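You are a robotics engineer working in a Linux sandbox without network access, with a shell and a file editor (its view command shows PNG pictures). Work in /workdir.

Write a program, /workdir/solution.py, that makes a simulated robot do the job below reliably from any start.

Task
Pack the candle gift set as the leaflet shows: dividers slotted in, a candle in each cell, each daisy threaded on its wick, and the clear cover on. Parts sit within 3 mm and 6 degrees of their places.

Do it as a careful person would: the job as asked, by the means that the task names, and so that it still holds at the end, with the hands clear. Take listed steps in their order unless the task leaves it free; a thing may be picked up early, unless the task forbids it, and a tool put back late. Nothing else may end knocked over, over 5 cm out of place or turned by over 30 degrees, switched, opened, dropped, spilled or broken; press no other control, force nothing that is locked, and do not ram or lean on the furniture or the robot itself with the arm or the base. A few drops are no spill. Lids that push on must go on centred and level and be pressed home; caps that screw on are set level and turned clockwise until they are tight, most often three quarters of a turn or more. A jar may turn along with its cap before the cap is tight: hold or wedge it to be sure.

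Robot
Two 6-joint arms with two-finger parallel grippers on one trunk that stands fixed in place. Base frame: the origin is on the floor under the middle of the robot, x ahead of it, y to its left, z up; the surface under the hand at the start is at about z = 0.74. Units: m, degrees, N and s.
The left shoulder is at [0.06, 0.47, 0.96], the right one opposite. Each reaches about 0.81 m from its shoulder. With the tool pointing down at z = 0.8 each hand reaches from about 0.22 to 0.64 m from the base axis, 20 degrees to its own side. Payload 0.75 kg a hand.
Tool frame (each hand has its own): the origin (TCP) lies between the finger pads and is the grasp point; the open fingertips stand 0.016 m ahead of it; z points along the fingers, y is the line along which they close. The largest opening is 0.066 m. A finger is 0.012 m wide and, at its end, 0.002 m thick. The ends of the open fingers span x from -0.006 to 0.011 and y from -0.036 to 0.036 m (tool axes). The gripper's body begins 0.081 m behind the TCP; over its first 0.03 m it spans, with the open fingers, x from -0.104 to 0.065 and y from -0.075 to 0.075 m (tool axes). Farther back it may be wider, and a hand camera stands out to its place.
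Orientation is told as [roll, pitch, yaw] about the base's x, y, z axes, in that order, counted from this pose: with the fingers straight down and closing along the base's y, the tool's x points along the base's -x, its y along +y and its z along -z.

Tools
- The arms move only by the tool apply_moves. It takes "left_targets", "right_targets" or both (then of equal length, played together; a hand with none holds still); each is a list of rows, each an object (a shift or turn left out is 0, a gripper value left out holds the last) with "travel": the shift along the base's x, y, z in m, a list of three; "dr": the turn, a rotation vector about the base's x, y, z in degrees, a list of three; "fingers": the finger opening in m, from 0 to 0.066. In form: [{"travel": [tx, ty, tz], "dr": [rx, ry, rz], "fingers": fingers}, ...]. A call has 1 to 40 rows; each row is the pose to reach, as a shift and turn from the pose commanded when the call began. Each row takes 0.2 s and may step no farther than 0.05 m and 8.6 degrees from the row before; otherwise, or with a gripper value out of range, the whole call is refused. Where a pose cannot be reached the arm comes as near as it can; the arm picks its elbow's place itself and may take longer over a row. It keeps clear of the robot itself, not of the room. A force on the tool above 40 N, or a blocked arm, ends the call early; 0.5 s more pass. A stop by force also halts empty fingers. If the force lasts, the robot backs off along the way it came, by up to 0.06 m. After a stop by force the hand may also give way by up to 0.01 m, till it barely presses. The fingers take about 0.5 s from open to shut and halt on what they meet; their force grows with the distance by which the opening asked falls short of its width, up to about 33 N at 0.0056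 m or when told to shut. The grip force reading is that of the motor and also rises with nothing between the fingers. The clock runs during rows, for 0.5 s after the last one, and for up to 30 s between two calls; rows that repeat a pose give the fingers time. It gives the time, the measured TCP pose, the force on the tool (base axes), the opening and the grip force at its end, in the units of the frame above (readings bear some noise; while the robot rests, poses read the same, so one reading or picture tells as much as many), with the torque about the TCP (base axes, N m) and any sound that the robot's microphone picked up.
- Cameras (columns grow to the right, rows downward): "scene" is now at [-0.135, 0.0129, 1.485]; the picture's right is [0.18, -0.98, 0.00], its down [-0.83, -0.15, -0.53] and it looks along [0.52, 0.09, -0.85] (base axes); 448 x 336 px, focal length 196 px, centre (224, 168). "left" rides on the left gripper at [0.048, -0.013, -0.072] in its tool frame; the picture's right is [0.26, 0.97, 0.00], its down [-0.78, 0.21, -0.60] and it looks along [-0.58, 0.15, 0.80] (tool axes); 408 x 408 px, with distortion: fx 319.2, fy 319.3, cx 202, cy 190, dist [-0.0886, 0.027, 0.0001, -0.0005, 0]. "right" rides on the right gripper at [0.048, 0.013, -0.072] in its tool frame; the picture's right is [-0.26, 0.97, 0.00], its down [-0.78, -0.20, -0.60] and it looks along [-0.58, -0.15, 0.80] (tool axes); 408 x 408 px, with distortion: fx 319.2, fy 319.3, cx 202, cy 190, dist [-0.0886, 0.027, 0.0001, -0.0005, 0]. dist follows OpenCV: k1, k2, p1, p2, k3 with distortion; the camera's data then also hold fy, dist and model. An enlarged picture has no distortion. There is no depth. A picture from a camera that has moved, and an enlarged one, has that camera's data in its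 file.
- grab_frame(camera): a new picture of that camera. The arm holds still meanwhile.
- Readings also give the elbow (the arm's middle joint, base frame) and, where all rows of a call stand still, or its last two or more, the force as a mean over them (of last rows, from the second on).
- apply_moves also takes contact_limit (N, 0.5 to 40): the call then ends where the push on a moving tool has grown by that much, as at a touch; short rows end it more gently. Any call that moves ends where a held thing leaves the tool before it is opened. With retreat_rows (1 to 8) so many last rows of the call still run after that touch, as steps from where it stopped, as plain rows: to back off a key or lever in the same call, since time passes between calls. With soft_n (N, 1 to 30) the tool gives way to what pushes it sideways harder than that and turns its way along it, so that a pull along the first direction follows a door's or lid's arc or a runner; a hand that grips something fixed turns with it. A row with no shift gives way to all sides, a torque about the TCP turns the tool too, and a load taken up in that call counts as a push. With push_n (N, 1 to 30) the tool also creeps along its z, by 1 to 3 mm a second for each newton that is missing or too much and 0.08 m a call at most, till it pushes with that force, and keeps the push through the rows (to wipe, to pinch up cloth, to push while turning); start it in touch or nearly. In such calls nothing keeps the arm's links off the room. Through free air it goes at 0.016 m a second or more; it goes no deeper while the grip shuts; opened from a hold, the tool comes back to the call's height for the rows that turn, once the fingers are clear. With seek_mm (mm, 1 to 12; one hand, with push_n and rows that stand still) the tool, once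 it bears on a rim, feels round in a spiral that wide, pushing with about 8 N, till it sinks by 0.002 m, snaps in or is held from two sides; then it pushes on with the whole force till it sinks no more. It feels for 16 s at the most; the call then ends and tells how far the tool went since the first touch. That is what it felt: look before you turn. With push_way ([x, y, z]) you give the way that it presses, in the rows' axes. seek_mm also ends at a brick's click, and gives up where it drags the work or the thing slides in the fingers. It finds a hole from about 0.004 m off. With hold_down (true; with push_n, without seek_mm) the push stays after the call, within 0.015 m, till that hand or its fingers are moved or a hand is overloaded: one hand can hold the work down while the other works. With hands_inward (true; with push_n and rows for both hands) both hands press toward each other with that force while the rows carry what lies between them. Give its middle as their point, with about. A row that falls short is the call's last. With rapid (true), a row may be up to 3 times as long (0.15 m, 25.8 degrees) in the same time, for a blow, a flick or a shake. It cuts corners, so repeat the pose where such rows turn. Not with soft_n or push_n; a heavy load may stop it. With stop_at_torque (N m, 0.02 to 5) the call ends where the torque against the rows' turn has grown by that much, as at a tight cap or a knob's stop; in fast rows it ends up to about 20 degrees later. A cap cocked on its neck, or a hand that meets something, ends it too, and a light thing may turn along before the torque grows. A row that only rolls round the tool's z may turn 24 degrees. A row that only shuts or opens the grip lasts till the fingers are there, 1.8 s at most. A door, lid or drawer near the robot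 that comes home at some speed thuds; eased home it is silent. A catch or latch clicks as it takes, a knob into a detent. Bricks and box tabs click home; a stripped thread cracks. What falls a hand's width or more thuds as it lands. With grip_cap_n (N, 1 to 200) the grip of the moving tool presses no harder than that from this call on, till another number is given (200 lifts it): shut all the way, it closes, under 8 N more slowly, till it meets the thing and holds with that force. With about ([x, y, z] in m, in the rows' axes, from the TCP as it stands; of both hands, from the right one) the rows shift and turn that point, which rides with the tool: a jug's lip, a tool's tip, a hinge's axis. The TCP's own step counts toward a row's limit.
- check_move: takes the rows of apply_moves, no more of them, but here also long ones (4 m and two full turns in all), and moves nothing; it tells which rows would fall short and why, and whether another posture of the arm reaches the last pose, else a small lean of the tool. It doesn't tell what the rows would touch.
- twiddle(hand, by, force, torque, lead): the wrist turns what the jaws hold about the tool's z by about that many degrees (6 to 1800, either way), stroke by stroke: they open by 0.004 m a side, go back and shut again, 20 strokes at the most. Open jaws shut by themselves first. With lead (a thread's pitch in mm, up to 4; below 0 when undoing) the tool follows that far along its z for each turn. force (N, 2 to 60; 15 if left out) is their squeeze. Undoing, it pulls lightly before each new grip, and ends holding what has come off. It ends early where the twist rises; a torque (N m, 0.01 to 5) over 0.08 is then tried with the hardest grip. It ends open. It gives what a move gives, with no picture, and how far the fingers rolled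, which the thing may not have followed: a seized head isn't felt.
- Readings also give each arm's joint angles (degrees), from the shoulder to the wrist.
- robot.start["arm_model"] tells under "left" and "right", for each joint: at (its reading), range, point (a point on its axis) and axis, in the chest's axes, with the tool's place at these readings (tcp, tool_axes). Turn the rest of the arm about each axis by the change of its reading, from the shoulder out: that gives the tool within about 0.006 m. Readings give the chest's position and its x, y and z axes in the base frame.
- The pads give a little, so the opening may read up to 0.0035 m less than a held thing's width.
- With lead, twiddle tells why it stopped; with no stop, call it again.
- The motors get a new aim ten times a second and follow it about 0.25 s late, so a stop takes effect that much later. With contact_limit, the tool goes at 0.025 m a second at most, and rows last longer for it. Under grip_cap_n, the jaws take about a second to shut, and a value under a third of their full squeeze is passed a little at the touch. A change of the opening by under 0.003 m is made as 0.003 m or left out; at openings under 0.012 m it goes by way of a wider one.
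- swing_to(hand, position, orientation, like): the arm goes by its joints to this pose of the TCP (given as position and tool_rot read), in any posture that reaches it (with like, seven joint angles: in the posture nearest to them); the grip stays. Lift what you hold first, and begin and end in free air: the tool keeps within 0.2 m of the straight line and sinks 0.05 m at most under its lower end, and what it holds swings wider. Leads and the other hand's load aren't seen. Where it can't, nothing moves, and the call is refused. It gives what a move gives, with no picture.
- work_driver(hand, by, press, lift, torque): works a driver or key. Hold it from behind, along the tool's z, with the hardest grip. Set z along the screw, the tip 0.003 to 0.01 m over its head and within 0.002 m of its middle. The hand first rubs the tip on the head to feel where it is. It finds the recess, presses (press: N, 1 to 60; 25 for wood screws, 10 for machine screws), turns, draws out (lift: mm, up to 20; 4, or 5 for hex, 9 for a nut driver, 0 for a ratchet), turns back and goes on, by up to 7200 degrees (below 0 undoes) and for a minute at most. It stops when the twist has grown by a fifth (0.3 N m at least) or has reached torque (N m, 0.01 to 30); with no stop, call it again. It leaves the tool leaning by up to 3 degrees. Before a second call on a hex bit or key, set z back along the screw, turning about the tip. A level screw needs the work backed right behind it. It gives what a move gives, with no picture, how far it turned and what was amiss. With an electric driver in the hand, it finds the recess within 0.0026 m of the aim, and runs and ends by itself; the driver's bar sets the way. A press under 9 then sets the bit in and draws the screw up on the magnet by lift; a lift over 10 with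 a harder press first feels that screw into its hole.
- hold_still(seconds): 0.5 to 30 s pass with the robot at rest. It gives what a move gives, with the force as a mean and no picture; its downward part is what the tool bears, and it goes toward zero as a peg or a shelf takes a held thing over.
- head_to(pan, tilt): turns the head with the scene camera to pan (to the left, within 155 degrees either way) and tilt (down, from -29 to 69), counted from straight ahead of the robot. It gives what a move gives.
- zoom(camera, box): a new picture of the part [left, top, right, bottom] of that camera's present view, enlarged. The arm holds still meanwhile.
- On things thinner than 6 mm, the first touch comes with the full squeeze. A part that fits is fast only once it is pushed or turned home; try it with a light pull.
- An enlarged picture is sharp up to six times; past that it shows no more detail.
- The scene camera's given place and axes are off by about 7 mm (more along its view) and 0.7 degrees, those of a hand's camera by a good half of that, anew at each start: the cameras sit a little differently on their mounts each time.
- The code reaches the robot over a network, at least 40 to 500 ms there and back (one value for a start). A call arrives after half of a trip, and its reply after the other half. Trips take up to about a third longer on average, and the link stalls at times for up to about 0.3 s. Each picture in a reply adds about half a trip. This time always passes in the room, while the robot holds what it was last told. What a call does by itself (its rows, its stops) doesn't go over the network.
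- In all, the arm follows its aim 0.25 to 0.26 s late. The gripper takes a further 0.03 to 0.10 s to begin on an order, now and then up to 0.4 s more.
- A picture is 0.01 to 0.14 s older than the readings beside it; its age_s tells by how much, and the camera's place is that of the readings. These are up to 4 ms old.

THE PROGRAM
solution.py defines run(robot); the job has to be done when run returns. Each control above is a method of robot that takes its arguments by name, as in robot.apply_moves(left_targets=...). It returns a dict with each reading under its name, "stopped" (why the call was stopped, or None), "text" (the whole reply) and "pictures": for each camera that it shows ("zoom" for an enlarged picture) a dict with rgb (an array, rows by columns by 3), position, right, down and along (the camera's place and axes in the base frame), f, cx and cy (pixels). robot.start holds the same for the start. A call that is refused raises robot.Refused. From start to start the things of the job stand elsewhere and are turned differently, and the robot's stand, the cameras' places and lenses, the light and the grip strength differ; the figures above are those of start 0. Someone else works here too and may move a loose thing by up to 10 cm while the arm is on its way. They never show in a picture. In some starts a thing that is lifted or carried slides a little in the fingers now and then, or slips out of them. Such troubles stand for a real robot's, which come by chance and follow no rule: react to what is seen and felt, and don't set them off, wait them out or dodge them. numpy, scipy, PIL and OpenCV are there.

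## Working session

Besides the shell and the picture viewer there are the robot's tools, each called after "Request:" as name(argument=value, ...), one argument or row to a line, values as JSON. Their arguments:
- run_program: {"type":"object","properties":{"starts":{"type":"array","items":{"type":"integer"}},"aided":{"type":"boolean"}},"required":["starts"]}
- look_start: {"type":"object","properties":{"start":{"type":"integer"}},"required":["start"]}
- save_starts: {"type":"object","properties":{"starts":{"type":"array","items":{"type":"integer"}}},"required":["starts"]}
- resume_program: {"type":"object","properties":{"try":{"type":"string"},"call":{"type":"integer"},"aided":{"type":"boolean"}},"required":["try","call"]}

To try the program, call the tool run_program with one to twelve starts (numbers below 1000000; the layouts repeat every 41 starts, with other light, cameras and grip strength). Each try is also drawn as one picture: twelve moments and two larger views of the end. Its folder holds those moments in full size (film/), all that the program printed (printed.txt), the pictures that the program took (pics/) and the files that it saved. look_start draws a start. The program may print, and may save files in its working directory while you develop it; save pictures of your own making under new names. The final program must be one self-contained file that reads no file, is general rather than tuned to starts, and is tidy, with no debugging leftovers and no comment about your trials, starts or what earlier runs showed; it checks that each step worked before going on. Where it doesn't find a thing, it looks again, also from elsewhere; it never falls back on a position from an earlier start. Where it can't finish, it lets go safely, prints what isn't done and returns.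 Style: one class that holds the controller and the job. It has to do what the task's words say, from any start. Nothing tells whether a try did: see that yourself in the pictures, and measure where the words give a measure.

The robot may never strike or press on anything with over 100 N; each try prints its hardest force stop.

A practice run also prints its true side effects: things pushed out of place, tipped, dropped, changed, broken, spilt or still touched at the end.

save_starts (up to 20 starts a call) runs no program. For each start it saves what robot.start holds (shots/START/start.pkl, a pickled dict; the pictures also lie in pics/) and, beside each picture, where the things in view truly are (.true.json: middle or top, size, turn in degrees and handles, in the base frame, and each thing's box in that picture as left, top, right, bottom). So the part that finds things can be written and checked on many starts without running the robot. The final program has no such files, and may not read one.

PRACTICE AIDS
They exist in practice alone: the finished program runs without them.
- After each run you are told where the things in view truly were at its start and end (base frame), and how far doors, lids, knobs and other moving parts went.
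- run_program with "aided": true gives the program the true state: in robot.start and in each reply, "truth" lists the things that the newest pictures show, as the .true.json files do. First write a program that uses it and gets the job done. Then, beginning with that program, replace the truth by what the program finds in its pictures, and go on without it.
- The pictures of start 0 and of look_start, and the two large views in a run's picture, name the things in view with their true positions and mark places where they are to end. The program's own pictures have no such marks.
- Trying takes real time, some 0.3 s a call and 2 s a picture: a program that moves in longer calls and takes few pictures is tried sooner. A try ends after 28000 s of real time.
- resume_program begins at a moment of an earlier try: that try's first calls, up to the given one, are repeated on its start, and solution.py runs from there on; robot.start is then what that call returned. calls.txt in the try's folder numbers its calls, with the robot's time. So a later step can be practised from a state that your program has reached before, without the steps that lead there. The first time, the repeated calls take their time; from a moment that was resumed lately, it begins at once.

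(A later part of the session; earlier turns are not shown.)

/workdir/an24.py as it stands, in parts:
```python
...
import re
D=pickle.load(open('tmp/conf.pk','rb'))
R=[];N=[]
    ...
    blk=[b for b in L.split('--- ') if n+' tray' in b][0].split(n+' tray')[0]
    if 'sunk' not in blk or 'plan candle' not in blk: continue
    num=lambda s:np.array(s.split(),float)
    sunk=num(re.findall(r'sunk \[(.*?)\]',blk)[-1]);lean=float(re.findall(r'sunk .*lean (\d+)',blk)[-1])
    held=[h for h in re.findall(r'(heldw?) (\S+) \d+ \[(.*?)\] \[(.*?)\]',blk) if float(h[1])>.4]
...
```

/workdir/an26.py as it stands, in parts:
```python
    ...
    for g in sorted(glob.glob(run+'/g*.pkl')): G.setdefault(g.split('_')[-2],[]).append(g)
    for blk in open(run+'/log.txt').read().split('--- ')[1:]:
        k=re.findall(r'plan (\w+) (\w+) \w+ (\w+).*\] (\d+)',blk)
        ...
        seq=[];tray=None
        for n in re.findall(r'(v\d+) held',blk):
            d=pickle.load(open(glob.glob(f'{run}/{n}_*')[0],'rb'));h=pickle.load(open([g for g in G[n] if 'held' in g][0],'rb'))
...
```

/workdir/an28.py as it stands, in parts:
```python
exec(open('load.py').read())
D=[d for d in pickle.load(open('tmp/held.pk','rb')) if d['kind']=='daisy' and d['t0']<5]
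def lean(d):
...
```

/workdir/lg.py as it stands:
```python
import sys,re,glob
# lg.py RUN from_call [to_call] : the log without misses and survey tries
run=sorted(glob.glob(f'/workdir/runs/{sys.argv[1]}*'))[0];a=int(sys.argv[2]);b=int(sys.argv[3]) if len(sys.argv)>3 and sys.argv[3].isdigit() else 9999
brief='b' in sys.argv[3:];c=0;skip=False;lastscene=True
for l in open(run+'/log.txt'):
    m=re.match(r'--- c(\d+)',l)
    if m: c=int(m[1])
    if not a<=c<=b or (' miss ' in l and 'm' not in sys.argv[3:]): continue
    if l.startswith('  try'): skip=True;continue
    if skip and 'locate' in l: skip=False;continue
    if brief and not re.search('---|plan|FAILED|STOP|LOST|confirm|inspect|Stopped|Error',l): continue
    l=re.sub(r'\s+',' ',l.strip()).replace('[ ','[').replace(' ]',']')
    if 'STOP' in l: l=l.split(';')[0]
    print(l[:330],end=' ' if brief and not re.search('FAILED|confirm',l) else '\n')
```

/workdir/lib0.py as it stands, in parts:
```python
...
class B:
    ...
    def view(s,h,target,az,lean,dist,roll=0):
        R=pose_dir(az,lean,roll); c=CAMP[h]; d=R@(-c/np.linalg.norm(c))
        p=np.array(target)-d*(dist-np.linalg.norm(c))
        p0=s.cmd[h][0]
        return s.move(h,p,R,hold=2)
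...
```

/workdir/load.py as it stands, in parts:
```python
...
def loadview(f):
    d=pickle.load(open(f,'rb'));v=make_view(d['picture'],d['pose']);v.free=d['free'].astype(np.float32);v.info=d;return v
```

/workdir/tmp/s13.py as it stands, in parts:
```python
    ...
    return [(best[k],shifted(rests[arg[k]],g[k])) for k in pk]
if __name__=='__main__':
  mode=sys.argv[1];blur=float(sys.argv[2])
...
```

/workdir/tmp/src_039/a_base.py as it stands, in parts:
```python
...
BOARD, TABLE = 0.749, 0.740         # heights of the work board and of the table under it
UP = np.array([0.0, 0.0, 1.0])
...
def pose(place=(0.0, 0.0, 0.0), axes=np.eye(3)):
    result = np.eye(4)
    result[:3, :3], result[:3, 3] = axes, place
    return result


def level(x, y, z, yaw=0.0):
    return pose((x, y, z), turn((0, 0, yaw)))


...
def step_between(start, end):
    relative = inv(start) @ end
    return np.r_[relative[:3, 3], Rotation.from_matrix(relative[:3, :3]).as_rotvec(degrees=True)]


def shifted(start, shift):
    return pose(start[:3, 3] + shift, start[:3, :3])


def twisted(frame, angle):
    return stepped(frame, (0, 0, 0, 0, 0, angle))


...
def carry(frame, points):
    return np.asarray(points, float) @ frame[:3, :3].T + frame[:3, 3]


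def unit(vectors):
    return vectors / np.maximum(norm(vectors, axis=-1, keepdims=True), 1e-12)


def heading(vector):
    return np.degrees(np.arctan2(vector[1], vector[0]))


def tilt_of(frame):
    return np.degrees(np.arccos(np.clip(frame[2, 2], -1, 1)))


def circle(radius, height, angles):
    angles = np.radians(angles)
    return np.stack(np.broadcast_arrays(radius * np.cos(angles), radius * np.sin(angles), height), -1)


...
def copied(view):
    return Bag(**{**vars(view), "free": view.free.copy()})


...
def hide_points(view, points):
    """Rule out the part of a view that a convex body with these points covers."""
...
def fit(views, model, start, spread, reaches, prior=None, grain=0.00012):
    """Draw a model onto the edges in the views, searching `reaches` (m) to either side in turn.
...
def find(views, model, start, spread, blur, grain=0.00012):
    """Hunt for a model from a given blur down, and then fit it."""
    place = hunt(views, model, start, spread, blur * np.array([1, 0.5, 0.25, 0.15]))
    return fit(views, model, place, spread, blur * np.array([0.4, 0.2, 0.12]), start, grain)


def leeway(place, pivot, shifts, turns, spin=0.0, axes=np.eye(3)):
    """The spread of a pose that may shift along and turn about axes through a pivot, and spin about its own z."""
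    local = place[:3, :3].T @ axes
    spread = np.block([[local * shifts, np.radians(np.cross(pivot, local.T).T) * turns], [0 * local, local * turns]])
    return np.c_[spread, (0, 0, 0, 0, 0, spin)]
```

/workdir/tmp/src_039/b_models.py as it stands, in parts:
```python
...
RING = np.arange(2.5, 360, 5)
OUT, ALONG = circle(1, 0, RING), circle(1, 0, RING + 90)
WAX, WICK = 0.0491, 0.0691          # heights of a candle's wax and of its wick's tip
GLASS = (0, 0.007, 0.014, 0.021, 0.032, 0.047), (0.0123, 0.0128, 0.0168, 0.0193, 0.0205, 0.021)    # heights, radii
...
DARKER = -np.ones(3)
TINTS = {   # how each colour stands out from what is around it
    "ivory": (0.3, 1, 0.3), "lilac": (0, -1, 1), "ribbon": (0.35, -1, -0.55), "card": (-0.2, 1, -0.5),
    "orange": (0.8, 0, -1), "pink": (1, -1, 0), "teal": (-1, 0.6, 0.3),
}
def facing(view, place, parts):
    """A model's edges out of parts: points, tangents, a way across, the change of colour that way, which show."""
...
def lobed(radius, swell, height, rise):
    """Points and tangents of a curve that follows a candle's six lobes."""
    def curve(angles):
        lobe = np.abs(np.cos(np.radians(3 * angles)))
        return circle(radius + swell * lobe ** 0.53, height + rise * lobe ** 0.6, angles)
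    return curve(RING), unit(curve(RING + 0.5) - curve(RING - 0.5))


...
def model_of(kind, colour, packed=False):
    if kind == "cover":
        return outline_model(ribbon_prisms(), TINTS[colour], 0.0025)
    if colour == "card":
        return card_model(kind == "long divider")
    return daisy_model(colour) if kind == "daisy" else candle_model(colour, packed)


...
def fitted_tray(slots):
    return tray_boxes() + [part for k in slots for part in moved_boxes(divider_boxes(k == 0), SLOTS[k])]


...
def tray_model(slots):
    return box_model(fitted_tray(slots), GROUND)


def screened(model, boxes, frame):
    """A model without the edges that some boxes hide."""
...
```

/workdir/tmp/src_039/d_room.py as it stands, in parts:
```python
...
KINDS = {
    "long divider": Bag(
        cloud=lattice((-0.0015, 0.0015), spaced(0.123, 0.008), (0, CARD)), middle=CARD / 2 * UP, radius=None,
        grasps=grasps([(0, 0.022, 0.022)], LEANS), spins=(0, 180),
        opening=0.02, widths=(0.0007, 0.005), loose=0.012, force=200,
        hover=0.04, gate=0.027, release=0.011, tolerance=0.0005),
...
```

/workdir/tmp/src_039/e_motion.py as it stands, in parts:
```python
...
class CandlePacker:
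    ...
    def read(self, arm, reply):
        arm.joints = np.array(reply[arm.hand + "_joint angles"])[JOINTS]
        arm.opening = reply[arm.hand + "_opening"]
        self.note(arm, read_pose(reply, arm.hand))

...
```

View /workdir/tmp/a.png

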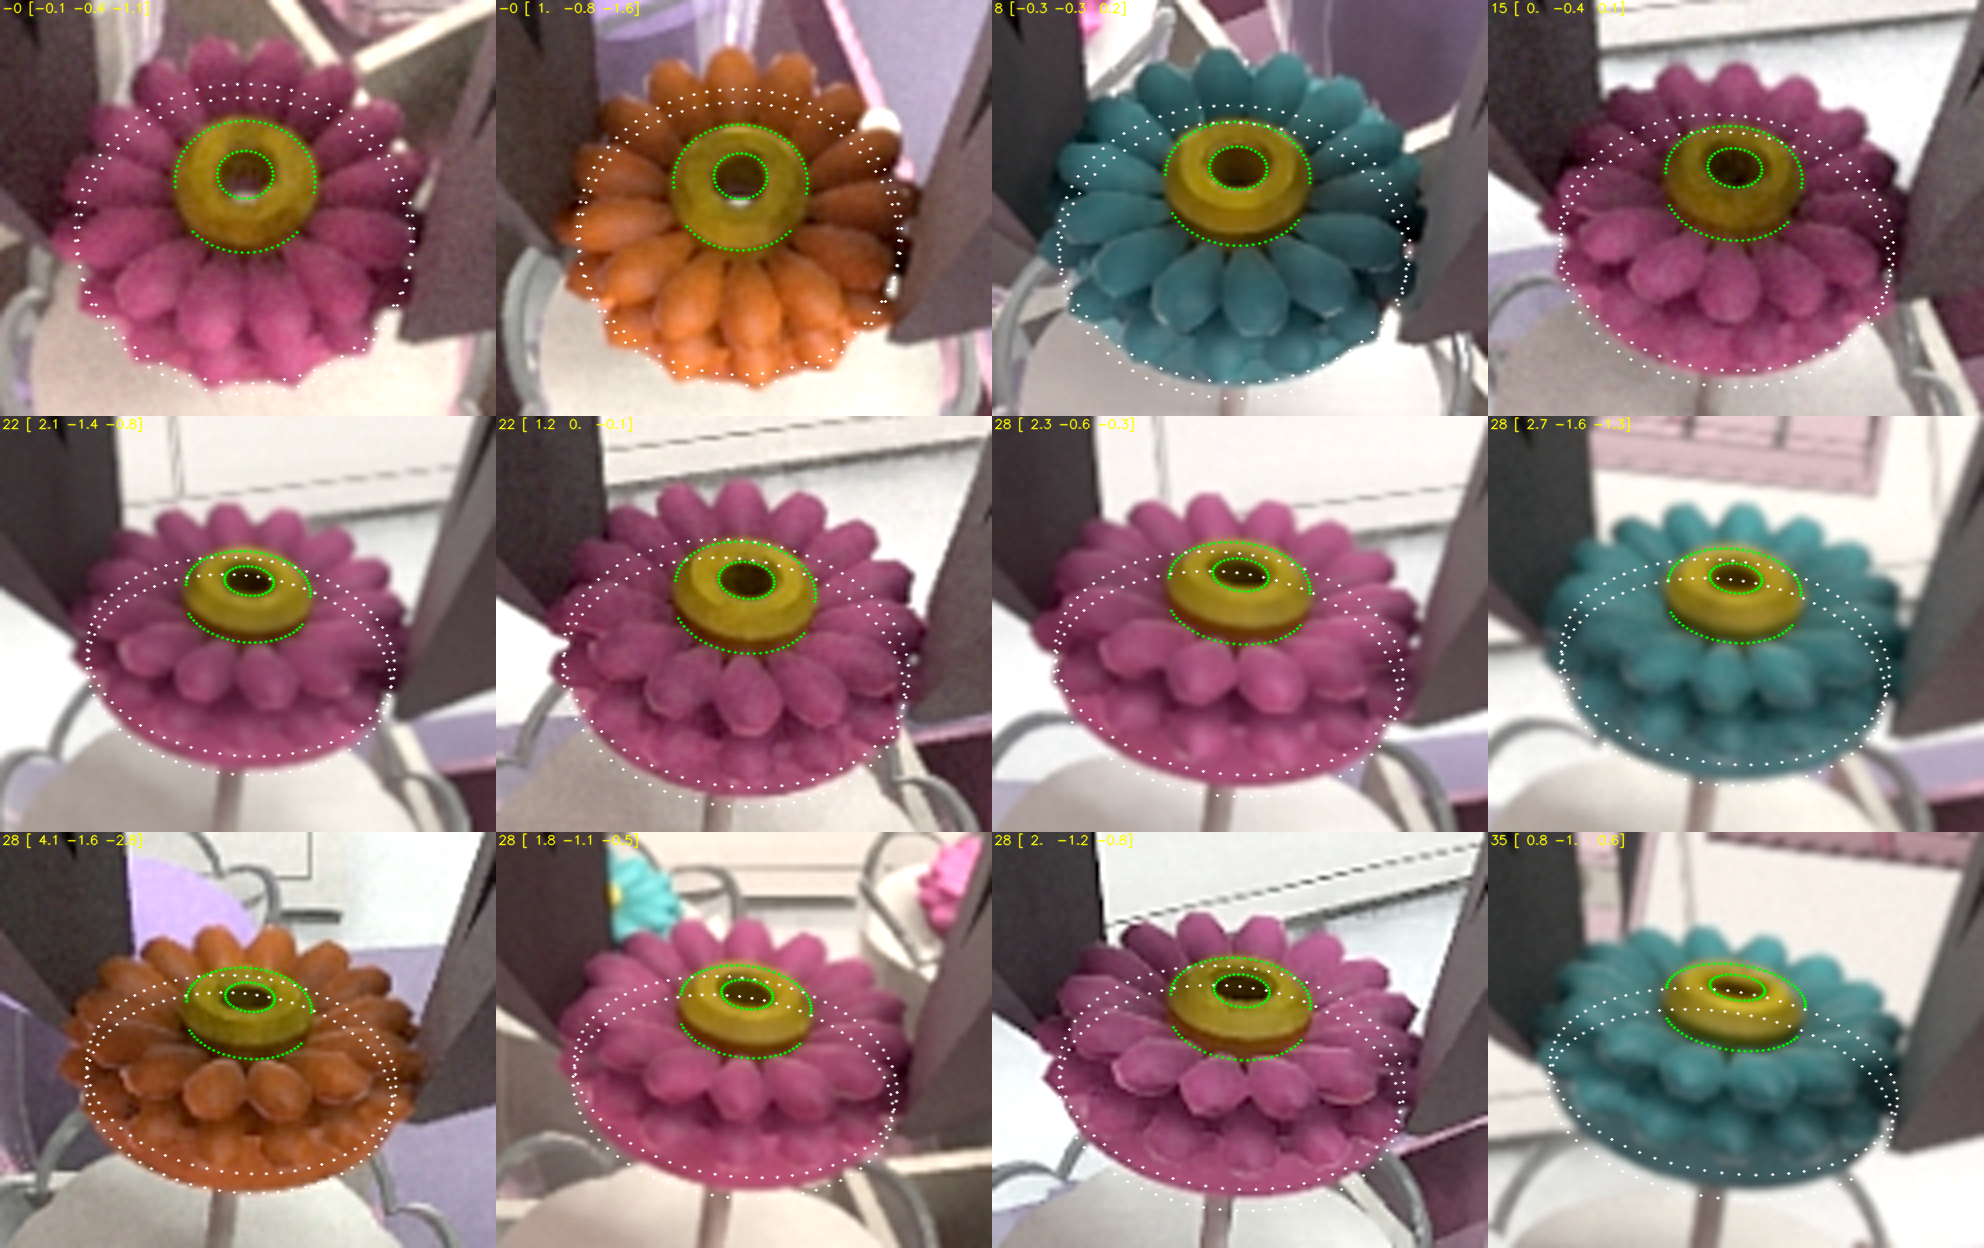

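```bash
cd /workdir && cat > an29.py <<'EOF'
exec(open('load.py').read())
from scipy.optimize import least_squares
D=[d for d in pickle.load(open('tmp/held.pk','rb')) if d['kind']=='daisy']
for d in D:
    a=d['seq'][0];y=unit(a['tool'][:2,1]);o=np.array([y[1],-y[0],0]);d['B']=np.array([o,[*y,0],UP]);d['lean']=np.degrees(np.arcsin(a['tool'][:3,2]@o))
    for a in d['seq'][:2]: a['v']=loadview(a['f']);a['v'].rgb=a['v'].info=None
def mk(colour,P,steep=.84,grazing=.0,wide=.6):
    hub = {"orange": (0, 1, -0.3), "pink": (0.2, 1, -1), "teal": (1, 0.2, -1)}[colour];P=np.array(P)*1e-3
    def model(view, place):
        way=unit(carry(inv(place), view.pose[:3, 3]));near = OUT @ way
        return facing(view, place, [(circle(P[0], P[1], RING), ALONG, OUT, (1, 1, 0.2), RING % 10 < 5),
            (circle(P[2], P[3], RING), ALONG, -OUT, hub, near < 0.1),
            (circle(P[2], P[4], RING), ALONG, -OUT, hub, (near > 0.3)&(way[2]>grazing)),
            (circle(P[5], P[6], RING), ALONG, -OUT, TINTS[colour], (near > wide)&(way[2]<steep))])
    return model
def ev(P,doubt=.0015,tl=1200,laps=2,**k):
    R=[]
    for d in D:
        m=mk(d['colour'],P,**k);ih=inv(d['seq'][0]['tool'])@d['seq'][0]['start'];r=[]
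        for a in (d['seq']*2)[:laps]:
            start=a['tool']@ih;pivot=carry(inv(ih),(.002,0,.01))
            sp=leeway(start,pivot,(doubt,.0003,doubt),(200*doubt,tl*doubt,200*doubt),0,a['tool'][:3,:3])
            s0=shifted(start,carry(a['found'],.008*UP)-carry(start,.008*UP));w=unit(s0[:3,3]+.008*UP-a['cam'][:3,3]);s0=shifted(s0,-w*(w@(s0-start)[:3,3]))
            f=fit([a['v']],m,s0,sp,(.0009,.00046,.00028),start);ih=inv(a['tool'])@f.pose
            r+=list(d['B']@(carry(f.pose,.0045*UP)-a['true'])*1e3)
        R.append(r+[d['lean'],f.share,a['tilt'],tilt_of(f.pose)])
    return np.array(R)
def rep(R):
    for a,b in ((-40,5),(5,12),(12,18),(18,25),(25,31),(31,40)):
        m=(R[:,-4]>a)&(R[:,-4]<=b);print(m.sum(),R[m].mean(0),R[m].std(0)[:6])
    print('rms',np.sqrt((R[:,:-4]**2).mean(0)),np.sort(np.abs(R[:,-7]))[-6:])
if __name__=='__main__':
    P0=[2.02,9,5.11,8.33,6.7,12.5,0.3]
    rep(ev(P0,steep=0));rep(ev(P0));rep(ev(P0,grazing=.7))
EOF
time python3 an29.py
```

```text
65 [ 0.49 -0.16 -0.4   0.45 -0.15 -0.41 -1.78  0.91  1.26  0.71] [0.57 0.44 0.75 0.68 0.4  0.87]
15 [ 0.45  0.1  -0.36  0.52  0.1  -0.33  8.08  0.92  1.73  0.57] [0.7  0.38 0.86 0.69 0.46 0.88]
10 [ 0.5  -0.28 -0.08  0.91  0.15 -0.38 14.94  0.89  1.3   0.39] [0.71 0.31 0.4  1.13 0.4  0.79]
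9 [ 0.8  -0.06 -0.16  1.56  0.14 -0.35 21.99  0.85  2.44  0.57] [0.92 0.36 0.44 1.12 0.38 0.71]
10 [ 1.28  0.04 -0.32  1.88 -0.07 -0.7  28.06  0.81  2.8   0.9 ] [0.85 0.24 0.68 0.72 0.56 0.7 ]
3 [ 0.69 -0.68  0.76  0.67 -0.77  0.37 34.2   0.57  2.33  0.67] [0.77 0.42 0.66 0.42 0.46 0.48]
rms [0.92 0.44 0.81 1.16 0.47 0.93] [2.42 2.53 2.55 3.24 3.4  3.96]
65 [ 0.49 -0.16 -0.4   0.45 -0.15 -0.41 -1.78  0.91  1.26  0.71] [0.57 0.44 0.75 0.68 0.4  0.87]
15 [ 0.45  0.1  -0.36  0.61  0.12 -0.43  8.08  0.92  1.73  0.55] [0.72 0.38 0.86 0.71 0.47 0.92]
10 [ 0.92 -0.24 -0.48  1.34  0.13 -0.84 14.94  0.88  1.3   1.04] [0.79 0.32 0.4  0.61 0.44 0.49]
9 [ 0.93 -0.04 -0.33  1.43  0.09 -0.35 21.99  0.85  2.44  1.85] [0.53 0.43 0.36 0.31 0.48 0.45]
10 [ 1.7   0.13 -0.58  2.08 -0.01 -0.85 28.06  0.83  2.8   0.71] [0.47 0.25 0.55 0.47 0.55 0.63]
3 [ 1.36 -0.61  0.44  1.35 -0.64  0.01 34.2   0.62  2.33  0.32] [0.78 0.52 0.4  0.55 0.54 0.11]
rms [1.   0.45 0.81 1.15 0.47 0.94] [2.17 2.22 2.22 2.23 2.26 3.26]
65 [ 0.49 -0.16 -0.4   0.45 -0.15 -0.41 -1.78  0.91  1.26  0.71] [0.57 0.44 0.75 0.68 0.4  0.87]
15 [ 0.45  0.1  -0.36  0.61  0.12 -0.43  8.08  0.92  1.73  0.55] [0.72 0.38 0.86 0.71 0.47 0.92]
10 [ 0.92 -0.24 -0.48  1.34  0.13 -0.84 14.94  0.88  1.3   1.04] [0.79 0.32 0.4  0.61 0.44 0.49]
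9 [ 0.99 -0.02 -0.38  1.49  0.12 -0.4  21.99  0.93  2.44  2.09] [0.54 0.43 0.4  0.4  0.42 0.38]
10 [ 1.44  0.18 -0.42  1.7   0.01 -0.59 28.06  0.88  2.8   1.76] [0.6  0.23 0.45 0.66 0.46 0.53]
3 [ 1.41 -0.62  0.42  1.43 -0.66 -0.03 34.2   0.75  2.33  0.2 ] [0.71 0.49 0.44 0.59 0.51 0.09]
rms [0.97 0.45 0.8  1.11 0.46 0.92] [2.05 2.1  2.17 2.23 2.24 2.95]
real	0m11.247s
user	0m8.922s
sys	0m2.389s
```

```bash
cd /workdir && cat > an30.py <<'EOF'
exec(open('an29.py').read().split("if __name__")[0])
P0=np.array([2.02,9,5.11,8.33,6.7,12.5,0.3]);S=np.array([.05,.2,.1,.2,.3,.5,.5])
def res(P,**k):
    R=ev(P,**k);return np.r_[R[:,[0,3]].ravel(),.6*R[:,[2,5]].ravel(),-(R[:,-3]-1)*4,(P-P0)/S]
for k in (dict(steep=.84,grazing=0,wide=.6),dict(steep=.84,grazing=.7,wide=.6),dict(steep=.84,grazing=.7,wide=.45)):
    P=P0.copy()
    for it in range(2):
        r=res(P,**k);J=np.stack([(res(P+S*e*.6,**k)-res(P-S*e*.6,**k))/1.2 for e in np.eye(7)],1);P=P-S*np.linalg.lstsq(J,r,rcond=None)[0]
    print(k,P.round(2).tolist());rep(ev(P,**k))
EOF
time python3 an30.py
```

```text
{'steep': 0.84, 'grazing': 0, 'wide': 0.6} [1.97, 9.15, 5.09, 8.33, 6.95, 11.82, 0.17]
65 [ 0.22 -0.25  0.04  0.1  -0.26  0.17 -1.78  0.91  1.26  0.65] [0.6  0.44 0.69 0.68 0.4  0.78]
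15 [ 0.06  0.    0.1   0.   -0.03  0.27  8.08  0.92  1.73  0.62] [0.73 0.36 0.9  0.68 0.43 0.78]
10 [-0.11 -0.36  0.48  0.01  0.02  0.44 14.94  0.89  1.3   0.94] [0.68 0.29 0.58 0.95 0.33 0.78]
9 [ 0.2  -0.16  0.23  0.62 -0.03  0.32 21.99  0.84  2.44  1.16] [1.07 0.42 0.65 1.43 0.51 0.79]
10 [ 0.66 -0.02 -0.01  0.9  -0.18 -0.1  28.06  0.82  2.8   1.12] [0.5  0.23 0.56 0.49 0.49 0.63]
3 [ 0.54 -0.57  0.74  0.41 -0.62  0.41 34.2   0.59  2.33  0.82] [0.72 0.46 0.45 0.54 0.45 0.14]
rms [0.73 0.47 0.72 0.85 0.48 0.79] [1.52 1.74 1.8  2.12 2.5  4.29]
{'steep': 0.84, 'grazing': 0.7, 'wide': 0.6} [1.98, 9.11, 5.08, 8.42, 6.97, 12.35, 0.74]
65 [ 0.21 -0.25  0.    0.08 -0.26  0.13 -1.78  0.91  1.26  0.51] [0.6  0.44 0.69 0.67 0.4  0.76]
15 [ 0.08  0.01  0.02  0.05 -0.01  0.16  8.08  0.92  1.73  0.47] [0.71 0.35 0.89 0.7  0.44 0.83]
10 [ 0.06 -0.36  0.27  0.15  0.01  0.21 14.94  0.88  1.3   1.01] [0.56 0.3  0.48 0.48 0.35 0.54]
9 [-0.18 -0.24  0.42  0.12 -0.15  0.53 21.99  0.93  2.44  2.28] [0.59 0.42 0.37 0.29 0.43 0.32]
10 [ 0.44 -0.05  0.09  0.63 -0.24  0.04 28.06  0.88  2.8   1.44] [0.47 0.23 0.57 0.51 0.49 0.71]
3 [ 0.01 -0.55  1.02 -0.31 -0.56  0.8  34.2   0.75  2.33  0.59] [0.68 0.39 0.42 0.6  0.41 0.08]
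rms [0.64 0.47 0.7  0.66 0.48 0.75] [1.43 1.45 1.53 1.55 1.58 1.83]
{'steep': 0.84, 'grazing': 0.7, 'wide': 0.45} [2.0, 9.09, 5.09, 8.38, 7.0, 12.36, 0.72]
65 [ 0.22 -0.24 -0.01  0.08 -0.26  0.13 -1.78  0.91  1.26  0.52] [0.61 0.44 0.66 0.67 0.41 0.74]
15 [ 0.09  0.01  0.02  0.08 -0.01  0.15  8.08  0.92  1.73  0.52] [0.39 0.35 0.54 0.38 0.44 0.53]
10 [ 0.12 -0.35  0.22  0.2   0.02  0.18 14.94  0.89  1.3   1.05] [0.53 0.29 0.46 0.51 0.35 0.54]
9 [-0.24 -0.25  0.46  0.01 -0.16  0.62 21.99  0.93  2.44  2.06] [0.55 0.42 0.35 0.3  0.44 0.34]
10 [ 0.3  -0.04  0.2   0.19 -0.21  0.35 28.06  0.88  2.8   1.54] [0.35 0.25 0.5  0.59 0.44 0.5 ]
3 [ 0.05 -0.56  1.02 -0.19 -0.59  0.75 34.2   0.76  2.33  0.58] [0.54 0.39 0.47 0.48 0.4  0.12]
rms [0.59 0.47 0.64 0.6  0.47 0.69] [1.27 1.27 1.35 1.5  1.51 1.77]
real	2m50.458s
user	2m48.435s
sys	0m1.956s
```

```bash
cd /workdir && cat > an31.py <<'EOF'
exec(open('load.py').read())
import re
C=pickle.load(open('tmp/conf.pk','rb'));H=[d for d in pickle.load(open('tmp/held.pk','rb')) if d['kind']=='candle'];D=[]
num=lambda s:np.array(s.split(),float)
for d in C:
    if d['opening']<.055: continue
    n=d['f'].split('/')[-1][:4];L=open(d['run']+'/log.txt').read()
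    blk=[b for b in L.split('--- ') if n+' tray' in b][0].split(n+' tray')[0]
    if 'sunk' not in blk or 'plan candle' not in blk: continue
    last=re.findall(r'(v\d+) held',blk)[-1];h=[h for h in H if h['seq'][-1]['f'].startswith(f"{d['run']}/{last}_")]
    if not h: continue
    h=h[0];a=h['seq'][-1];y=unit(a['tool'][:2,1]);o=np.array([y[1],-y[0]]);h['B']=np.array([o,y]);h['lean']=np.degrees(np.arcsin(a['tool'][:2,2]@o))
    p=d['true'][:2];q=np.array([np.sign(p[0])*.031,np.clip(np.round((p[1]-.031)/.062),-2,1)*.062+.031])
    used=a['found'] if a['share']>.4 else a['start']
    h['base']=used[:2,3]+(p-q)-1e-3*num(re.findall(r'sunk \[(.*?)\]',blk)[-1])[:2]   # where the base truly was at the last look
    for a in h['seq']:
        v=a['v']=loadview(a['f']);v.info=None;v.rgb=None
        # keep memory small
        v.slopes=tuple(s.astype(np.float16) for s in v.slopes);v.grain=v.grain.astype(np.float16);v.tone=v.tone.astype(np.float16)
    D.append(h)
def f32(v): return Bag(**{**vars(v),'tone':v.tone.astype(np.float32),'grain':v.grain.astype(np.float32),'slopes':tuple(s.astype(np.float32) for s in v.slopes)})
def ev(mk,hyp=((.0015,1.8),),margin=.08,search=False):
    R=[]
    for d in D:
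        ih=inv(d['seq'][0]['tool'])@d['seq'][0]['start'];w=0
        for a in d['seq']:
            m=screened(mk(d['colour']),fitted_tray((0,1,2,3)),a['tray']);start=a['tool']@ih;pivot=carry(inv(ih),(.002,0,.01));F=[];v=f32(a['v'])
            for doubt,tl in hyp:
                sp=leeway(start,pivot,(doubt,.0003,doubt),(200*doubt,tl,200*doubt),10,a['tool'][:3,:3])
                if search: F.append(find([v],m,start,sp,.002+.2*doubt))
                else:
                    s0=shifted(twisted(start,step_between(start,a['found'])[5]),carry(a['found'],WAX*UP)-carry(start,WAX*UP));F.append(fit([v],m,s0,sp,(.0009,.00046,.00028),start))
            f=F[-1] if F[-1].share>F[0].share+margin else F[0];w+=f is not F[0]
            if f.share>.3: ih=inv(a['tool'])@f.pose
        R.append([*d['B']@((a['tool']@ih)[:2,3]-d['base'])*1e3,d['lean'],f.share,w,d['t0'],d['colour']=='lilac'])
    return np.array(R)
def rep(R,name=''):
    print(name,end=' ')
    for a,b in ((-40,5),(5,18),(18,31),(31,40),(40,70)):
        m=(R[:,2]>a)&(R[:,2]<=b)&(R[:,5]<10);print('| %.2f+-%.2f %.2f s%.2f'%(R[m,0].mean(),R[m,0].std(),R[m,1].std(),R[m,3].mean()),end=' ')
    m=R[:,5]<10;print('rms',np.sqrt((R[m,:2]**2).mean(0)),np.sort(norm(R[m,:2],axis=1))[-5:],'fallen',norm(R[~m,:2],axis=1),'wide',(R[:,4]>0).sum(),flush=True)
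if __name__=='__main__':
    print(len(D))
    for nm,mk in (('full',lambda c:model_of('candle',c,False)),('packed',lambda c:model_of('candle',c,True))):
        for hyp in ((.0015,1.8),(.0015,.6),(.001,.3),(.003,.3)): rep(ev(mk,(hyp,)),f'{nm}{hyp}')
EOF
time python3 an31.py
```

```text
180
full(0.0015, 1.8) | 0.26+-0.84 0.47 s0.65 | 0.15+-0.87 0.49 s0.65 | 0.48+-0.66 0.62 s0.65 | 0.68+-0.79 0.75 s0.61 | 0.36+-1.42 1.27 s0.51 rms [0.92 0.69] [2.45 2.76 2.9  2.98 3.47] fallen [2.99 3.72 1.81] wide 0
full(0.0015, 0.6) | 0.21+-0.72 0.47 s0.65 | 0.24+-0.83 0.50 s0.66 | 0.42+-0.65 0.61 s0.66 | 0.65+-0.76 0.75 s0.61 | 0.52+-1.46 1.31 s0.51 rms [0.89 0.7 ] [2.47 2.65 3.01 3.37 3.47] fallen [2.99 3.85 1.83] wide 0
full(0.001, 0.3) | 0.25+-0.74 0.54 s0.64 | 0.19+-0.94 0.52 s0.67 | 0.20+-0.66 0.67 s0.65 | 0.47+-0.86 0.73 s0.61 | 0.24+-0.91 1.40 s0.48 rms [0.8  0.75] [2.23 2.26 2.31 2.74 2.95] fallen [2.78 2.91 2.58] wide 0
full(0.003, 0.3) | 0.22+-0.67 0.47 s0.65 | 0.25+-0.99 0.53 s0.67 | 0.29+-0.78 0.58 s0.65 | 0.63+-0.65 0.81 s0.63 | 0.61+-1.77 1.09 s0.52 rms [0.97 0.66] [2.35 2.98 3.42 3.89 4.19] fallen [2.96 3.52 1.02] wide 0
packed(0.0015, 1.8) | -0.67+-1.09 0.55 s0.80 | -0.14+-0.95 0.48 s0.77 | 0.23+-1.01 0.60 s0.78 | 0.06+-1.00 0.73 s0.79 | -0.80+-1.83 1.27 s0.56 rms [1.16 0.7 ] [3.   3.1  3.3  3.73 4.72] fallen [0.72 2.55 2.06] wide 0
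packed(0.0015, 0.6) | -0.31+-0.88 0.54 s0.79 | -0.14+-0.74 0.48 s0.77 | 0.21+-0.94 0.59 s0.78 | 0.23+-0.99 0.74 s0.79 | 0.20+-1.85 1.34 s0.54 rms [1.04 0.7 ] [2.61 2.87 3.06 3.08 4.66] fallen [0.72 2.55 1.96] wide 0
packed(0.001, 0.3) | -0.03+-0.78 0.57 s0.78 | -0.05+-0.91 0.48 s0.75 | 0.21+-0.80 0.65 s0.76 | 0.48+-0.96 0.71 s0.76 | 0.04+-1.46 1.35 s0.50 rms [0.92 0.74] [2.43 2.5  2.6  2.73 3.3 ] fallen [0.72 2.55 2.52] wide 0
packed(0.003, 0.3) | -0.02+-0.82 0.54 s0.80 | -0.02+-0.97 0.49 s0.76 | 0.40+-0.99 0.59 s0.77 | 0.90+-1.04 0.83 s0.80 | 1.39+-2.67 1.49 s0.57 rms [1.32 0.74] [3.89 4.21 4.71 6.23 6.69] fallen [0.72 2.55 0.75] wide 0
real	0m52.162s
user	0m49.414s
sys	0m2.786s
```

```bash
cd /workdir && cat > an32.py <<'EOF'
exec(open('an31.py').read().split("if __name__")[0])
R=[]
for d in D:
    a=d['seq'][-1];v=copied(f32(a['v']));T=a['tray'];info=pickle.load(open(a['f'],'rb'))
    fin=pickle.load(open(a['f'].rsplit('/',1)[0]+'/final.pk','rb'));cen=np.mean([x['centre'] for x in fin if 'divider' in x['name']],0)
    for x in info['truth']:
        if 'candle' in x['name'] and x['tilt']<20: hide_points(v,KINDS['candle'].cloud+carry(T,np.array(x['centre'])-cen+(0,0,.022))-.0345*UP)
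    start=level(*T[:2,3],BOARD,heading(T[:,0]));start=T
    pivot=np.clip(carry(inv(start),v.pose[:3,3]+.12*v.pose[:3,2]),-.1,.1)
    f=find([v],tray_model((0,1,2,3)),start,leeway(start,pivot,(.001,.001,.0008),(.2,.2,.4)),.003)
    p=a['found'][:3,3];mv=carry(f.pose@inv(T),p)-p
    used=a['found'] if a['share']>.4 else a['start']
    R.append([*d['B']@(used[:2,3]-d['base'])*1e3,*d['B']@mv[:2]*1e3,mv[2]*1e3,f.share,f.count,d['lean'],d['t0']])
R=np.array(R);m=(R[:,5]>.45)&(R[:,6]>25)
print(m.mean(),R[m].mean(0),R[m].std(0));print(np.corrcoef(R[m][:,:5].T)[:2]);print('resid',(R[m][:,:2]-R[m][:,2:4]).std(0))
print(R[np.argsort(-norm(R[:,:2],axis=1))[:20]])
EOF
time python3 an32.py; python3 lg.py 040_start11 0 m | grep -B14 -A2 "v128 tray" | cut -c1-150;  python3 lg.py 040_start12 0 m | grep -B12 -A2 "v122 tray" | cut -c1-150
```

```text
0.9555555555555556 [  0.45  -0.11  -0.1    0.01   0.2    0.7  140.27  22.89   1.49] [ 0.92  0.67  0.5   0.3   0.31  0.08 54.65 13.04 10.24]
[[ 1.   -0.07  0.02 -0.08 -0.16]
 [-0.07  1.   -0.2   0.29  0.03]]
resid [1.04 0.65]
[[  4.3   -3.     0.16   0.39  -0.39   0.58  49.    57.07  78.  ]
 [  3.75  -0.02  -0.04   0.03   0.11   0.59 139.   -12.38   1.  ]
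 [  3.24  -0.32  -1.44  -1.24   0.56   0.48  86.     4.65   1.  ]
 [ -2.94   1.27  -2.41   1.03   1.06   0.56  63.    44.7    0.  ]
 [  3.17   0.17  -0.8   -0.02   0.07   0.84  64.    59.46  79.  ]
 [  1.5    2.33  -1.36   0.85   1.09   0.49  73.    27.03   0.  ]
 [  2.33  -0.1    0.22  -0.26   0.33   0.64 165.     5.88   0.  ]
 [  0.3   -2.26  -0.33  -0.26   0.36   0.71 192.    44.46   0.  ]
 [  0.94   1.84  -1.41  -0.73   1.52   0.41  41.    34.54   0.  ]
 [  1.9    0.     0.14   0.1    0.31   0.78 277.    34.89   0.  ]
 [  1.51   1.07   0.     0.17   0.11   0.6  183.    21.45   0.  ]
 [  1.72  -0.6   -0.02   0.04   0.     0.7  171.    20.68   0.  ]
 [  1.04   1.35  -1.07   0.68  -0.28   0.67 272.    44.81   0.  ]
 [ -1.57   0.66  -0.23   0.15   0.69   0.65  62.    45.47   0.  ]
 [  0.35  -1.64   0.46   0.2    0.14   0.6   99.    17.12   0.  ]
 [  1.18  -1.18   0.12   0.05   0.15   0.76 128.    27.51   0.  ]
 [  1.63  -0.24  -1.08  -1.07  -0.03   0.46  93.    -1.2    0.  ]
 [ -1.63   0.06   0.19   0.15   0.3    0.65  90.    27.74   0.  ]
 [  1.63   0.01   0.25   0.03   0.08   0.67  91.    27.03   0.  ]
 [  1.62   0.13  -0.44  -0.04   0.41   0.64  69.    34.22   0.  ]]
plan candle ivory left direct [-207. -293. -0.] 0
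v125 locate 0.71 126 [0.03 1.43 -0.31] [-0.06 -0.11 0.16]
c278 t464 left at grasp [-0.19 0.82 -1.83] [0.14 0.01 0.12] lean 45 open 59.9 0.1 [-3.2, 11.5, 1.7]
c279 t465 left gripped [-0.18 0.34 -1.75] [0.11 0.08 0.05] lean 45 open 40.7 33.6 [-5.4, 11.4, 2.4]
c280 t466 left lifted [-0.6 0.5 -8.03] [0.62 0.17 0.1] lean 45 open 40.7 32.4 [1.6, -3.7, -5.9]
c281 t471 left hover [-1.09 1.27 -1.35] [-0.06 0.28 -0.3] lean 45 open 40.7 32.7 [1.6, -0.4, 1.0]
v126 tray 0.60 106 [-0.12 1.5 -0.31] [0.1 -0.05 -0.13]
v126 held 0.46 42 [0.12 -0.42 1.24] [-0.19 0.27 -0.04]
miss [0.48 0.85 1.66] [0.12 0.41 0.1]
c283 t474 left gate [-0.57 -0.44 -1.62] [0.12 0.41 0.1] lean 45 open 40.7 32.9 [-0.2, 1.1, 0.9]
v127 held 0.52 47 [0.11 0.06 -0.1] [0.22 0.02 -0.06]
lined [-0.9 0.2 -2.4 0.3 0.4 0.]
c285 t476 left sunk [-0.81 -0.39 1.08] [0. 0. 0.] lean 44 open 40.7 32.8 [-0.2, 1.5, 2.6]
seated [-0.8 -0.4 1.1 0.4 0.3 -0.]
v128 tray 0.77 217 [-0.33 0.35 0.15] [0.17 -0.02 0.04]
v128 locate 0.73 61 [1.31 0.33 0.25] [0.08 0.08 0.79]
confirm 1.4 [1.3 0.3 0.2 0.1 0.1 0.]
c255 t379 left at grasp [0.03 -0.21 -0.76] [0.06 0.19 -0.02] lean 28 open 60.0 0.1 [-3.9, 2.8, 1.9]
c256 t381 left gripped [0.9 -0.44 -0.51] [-0.09 -0.08 0.05] lean 28 open 41.2 24.2 [-1.9, 2.6, 2.3]
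c257 t382 left lifted [-0.95 -1.54 -2.88] [-0.32 0.13 -0.15] lean 28 open 41.2 23.6 [0.3, -0.9, -5.7]
c258 t385 left hover [-1.29 1.44 -2.67] [0.16 0.5 0.06] lean 28 open 41.2 24.0 [1.6, -1.2, 2.0]
v120 tray 0.83 116 [-0.46 -0.47 0.57] [-0.12 0.07 0.22]
v120 held 0.49 68 [1.3 -0.88 -0.3] [-0.55 -0.69 0.22]
miss [0.6 -0.39 1.73] [-0.01 0.28 0.21]
c260 t388 left gate [-0.08 0.63 -1.72] [-0.01 0.28 0.21] lean 27 open 41.2 24.0 [1.0, -0.9, 1.9]
v121 held 0.59 82 [0.09 -0.01 -0.07] [0.04 -0.02 0.12]
lined [-0.3 0.5 -1.9 0. 0.3 0.3]
c262 t389 left sunk [-0.3 0.61 0.9] [-0. -0. -0.] lean 27 open 41.2 24.0 [1.8, -0.9, 1.4]
seated [-0.3 0.6 0.9 0.1 0.2 0.]
v122 tray 0.87 162 [0.21 0.06 0.79] [-0.09 0.07 -0.11]
v122 locate 0.89 84 [-2.55 -0.58 0.49] [0.09 0.03 -2.53]
confirm 2.6 [-2.5 -0.7 0.5 0.1 0. -0.]
real	0m49.310s
user	0m47.889s
sys	0m3.028s
```

```bash
cd /workdir && cat > an33.py <<'EOF'
exec(open('an31.py').read().split("if __name__")[0])
def cm(colour,lim,wick,foot):
    packed=False
    wax, outer, inner = lobed(0.01866, 0.00133, WAX, 0), *(lobed(r, 0.00187, 0.0492, 0.00587) for r in (0.02084, 0.01896))
    heights = np.linspace(0.002, 0.046, 23)[:, None]
    def model(view, place):
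        eye = carry(inv(place), view.pose[:3, 3])
        way, side = unit(eye - WAX * UP), unit(np.cross(UP, eye))
        near, above = OUT @ way, way[2] > 0.15
        shadow = inner[0] + (inner[0] - eye) * (inner[0][:, 2:] - WAX) / max(eye[2] - 0.056, 0.001)
        gap = ((shadow - wax[0]) * OUT).sum(1)
        lying, stem = way[2]<wick, np.linspace(WAX + 0.002, WICK - 0.002, 8)[:, None] * UP
        tint, rim = np.array(TINTS[colour]) * (not lying), DARKER * above
        parts = [(*wax, -OUT, tint, above & (gap > 0.0012 * (not packed))), (*inner, -OUT, -DARKER if lying else tint, above & (gap < 0))]
        if not packed:
            parts += [(*outer, -OUT, rim, (way[2] > -0.15) | (near > -0.1)), (*inner, OUT, rim, above & (gap > 0))]
        shown = way[2] > -0.3 if lying else above & ((stem[:, 2] - WAX) * norm(way[:2]) < 0.018 * way[2])
        parts += [(stem + 0.00123 * k * side, UP, k * side, tint, shown) for k in (1, -1)]
        parts += [(circle(0.00123, WAX, RING), ALONG, OUT, tint, above & (near > 0) & (RING % 30 < 5))]
        if way[2] < lim:
            profile = [heights * UP + np.interp(heights, *GLASS) * k * side for k in (1, -1)]
            parts += [(edge, unit(np.gradient(edge, axis=0)), -k * side, DARKER * (heights < 0.006)*foot, True) for edge, k in zip(profile, (1, -1))]
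            parts += [(circle(0.0123, 0, RING), ALONG, UP, DARKER*foot, (near * way[2] > 0) & (RING % 10 < 5)),
                      (*wax, UP, tint, (near > 0.3) & (RING % 10 < 5))]
        return facing(view, place, parts)
    return model
print([(round(d['lean']),unit(carry(inv(d['seq'][0]['found']),d['seq'][0]['cam'][:3,3])-WAX*UP)[2].round(2)) for d in sorted(D,key=lambda d:d['lean'])[::14]])
for a in ((0,0,0),(.45,0,0),(.45,.45,0),(.45,.45,1),(0,.45,0),(.65,0,0),(.65,.45,0)):
    rep(ev(lambda c:cm(c,*a),((.0012,.5),)),str(a))
EOF
time python3 an33.py
```

```text
[(-12, np.float64(0.95)), (0, np.float64(0.84)), (7, np.float64(0.77)), (17, np.float64(0.64)), (21, np.float64(0.63)), (22, np.float64(0.6)), (27, np.float64(0.52)), (27, np.float64(0.5)), (27, np.float64(0.5)), (28, np.float64(0.47)), (28, np.float64(0.53)), (34, np.float64(0.38)), (44, np.float64(0.21))]
(0, 0, 0) | 0.22+-0.74 0.51 s0.65 | 0.20+-0.82 0.51 s0.67 | 0.36+-0.63 0.64 s0.65 | 0.55+-0.86 0.74 s0.61 | 0.21+-1.12 1.36 s0.49 rms [0.82 0.72] [2.25 2.54 2.73 2.77 3.06] fallen [2.84 3.27 2.2 ] wide 0
(0.45, 0, 0) | 0.22+-0.74 0.51 s0.65 | 0.20+-0.82 0.51 s0.67 | 0.36+-0.63 0.64 s0.65 | 0.05+-0.63 0.70 s0.54 | -0.31+-1.46 1.24 s0.48 rms [0.83 0.71] [2.17 2.24 2.54 3.08 3.98] fallen [2.84 3.27 2.58] wide 0
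(0.45, 0.45, 0) | 0.22+-0.74 0.51 s0.65 | 0.20+-0.82 0.51 s0.67 | 0.36+-0.63 0.64 s0.65 | -0.03+-0.69 0.76 s0.58 | -0.48+-1.13 1.30 s0.52 rms [0.8  0.72] [2.08 2.15 2.54 2.55 3.99] fallen [2.84 3.27 2.62] wide 0
(0.45, 0.45, 1) | 0.22+-0.74 0.51 s0.65 | 0.20+-0.82 0.51 s0.67 | 0.36+-0.63 0.64 s0.65 | 0.49+-1.04 0.77 s0.56 | -0.46+-1.23 1.26 s0.51 rms [0.86 0.72] [2.14 2.22 2.54 2.57 4.09] fallen [2.87 3.11 2.83] wide 0
(0, 0.45, 0) | 0.22+-0.74 0.51 s0.65 | 0.20+-0.82 0.51 s0.67 | 0.36+-0.63 0.64 s0.65 | 0.47+-0.63 0.77 s0.66 | 0.31+-0.83 1.37 s0.56 rms [0.77 0.73] [2.08 2.54 2.58 2.62 2.95] fallen [2.84 3.27 2.62] wide 0
(0.65, 0, 0) | 0.22+-0.74 0.51 s0.65 | 0.19+-0.82 0.50 s0.67 | 0.05+-0.67 0.67 s0.56 | 0.05+-0.63 0.70 s0.54 | -0.31+-1.46 1.24 s0.48 rms [0.8  0.72] [2.24 2.33 2.86 3.08 3.98] fallen [2.84 3.27 2.58] wide 0
(0.65, 0.45, 0) | 0.22+-0.74 0.51 s0.65 | 0.19+-0.82 0.50 s0.67 | 0.05+-0.67 0.67 s0.56 | -0.03+-0.69 0.76 s0.58 | -0.48+-1.13 1.30 s0.52 rms [0.77 0.73] [2.2  2.33 2.55 2.86 3.99] fallen [2.84 3.27 2.62] wide 0
real	0m51.494s
user	0m49.540s
sys	0m2.120s
```

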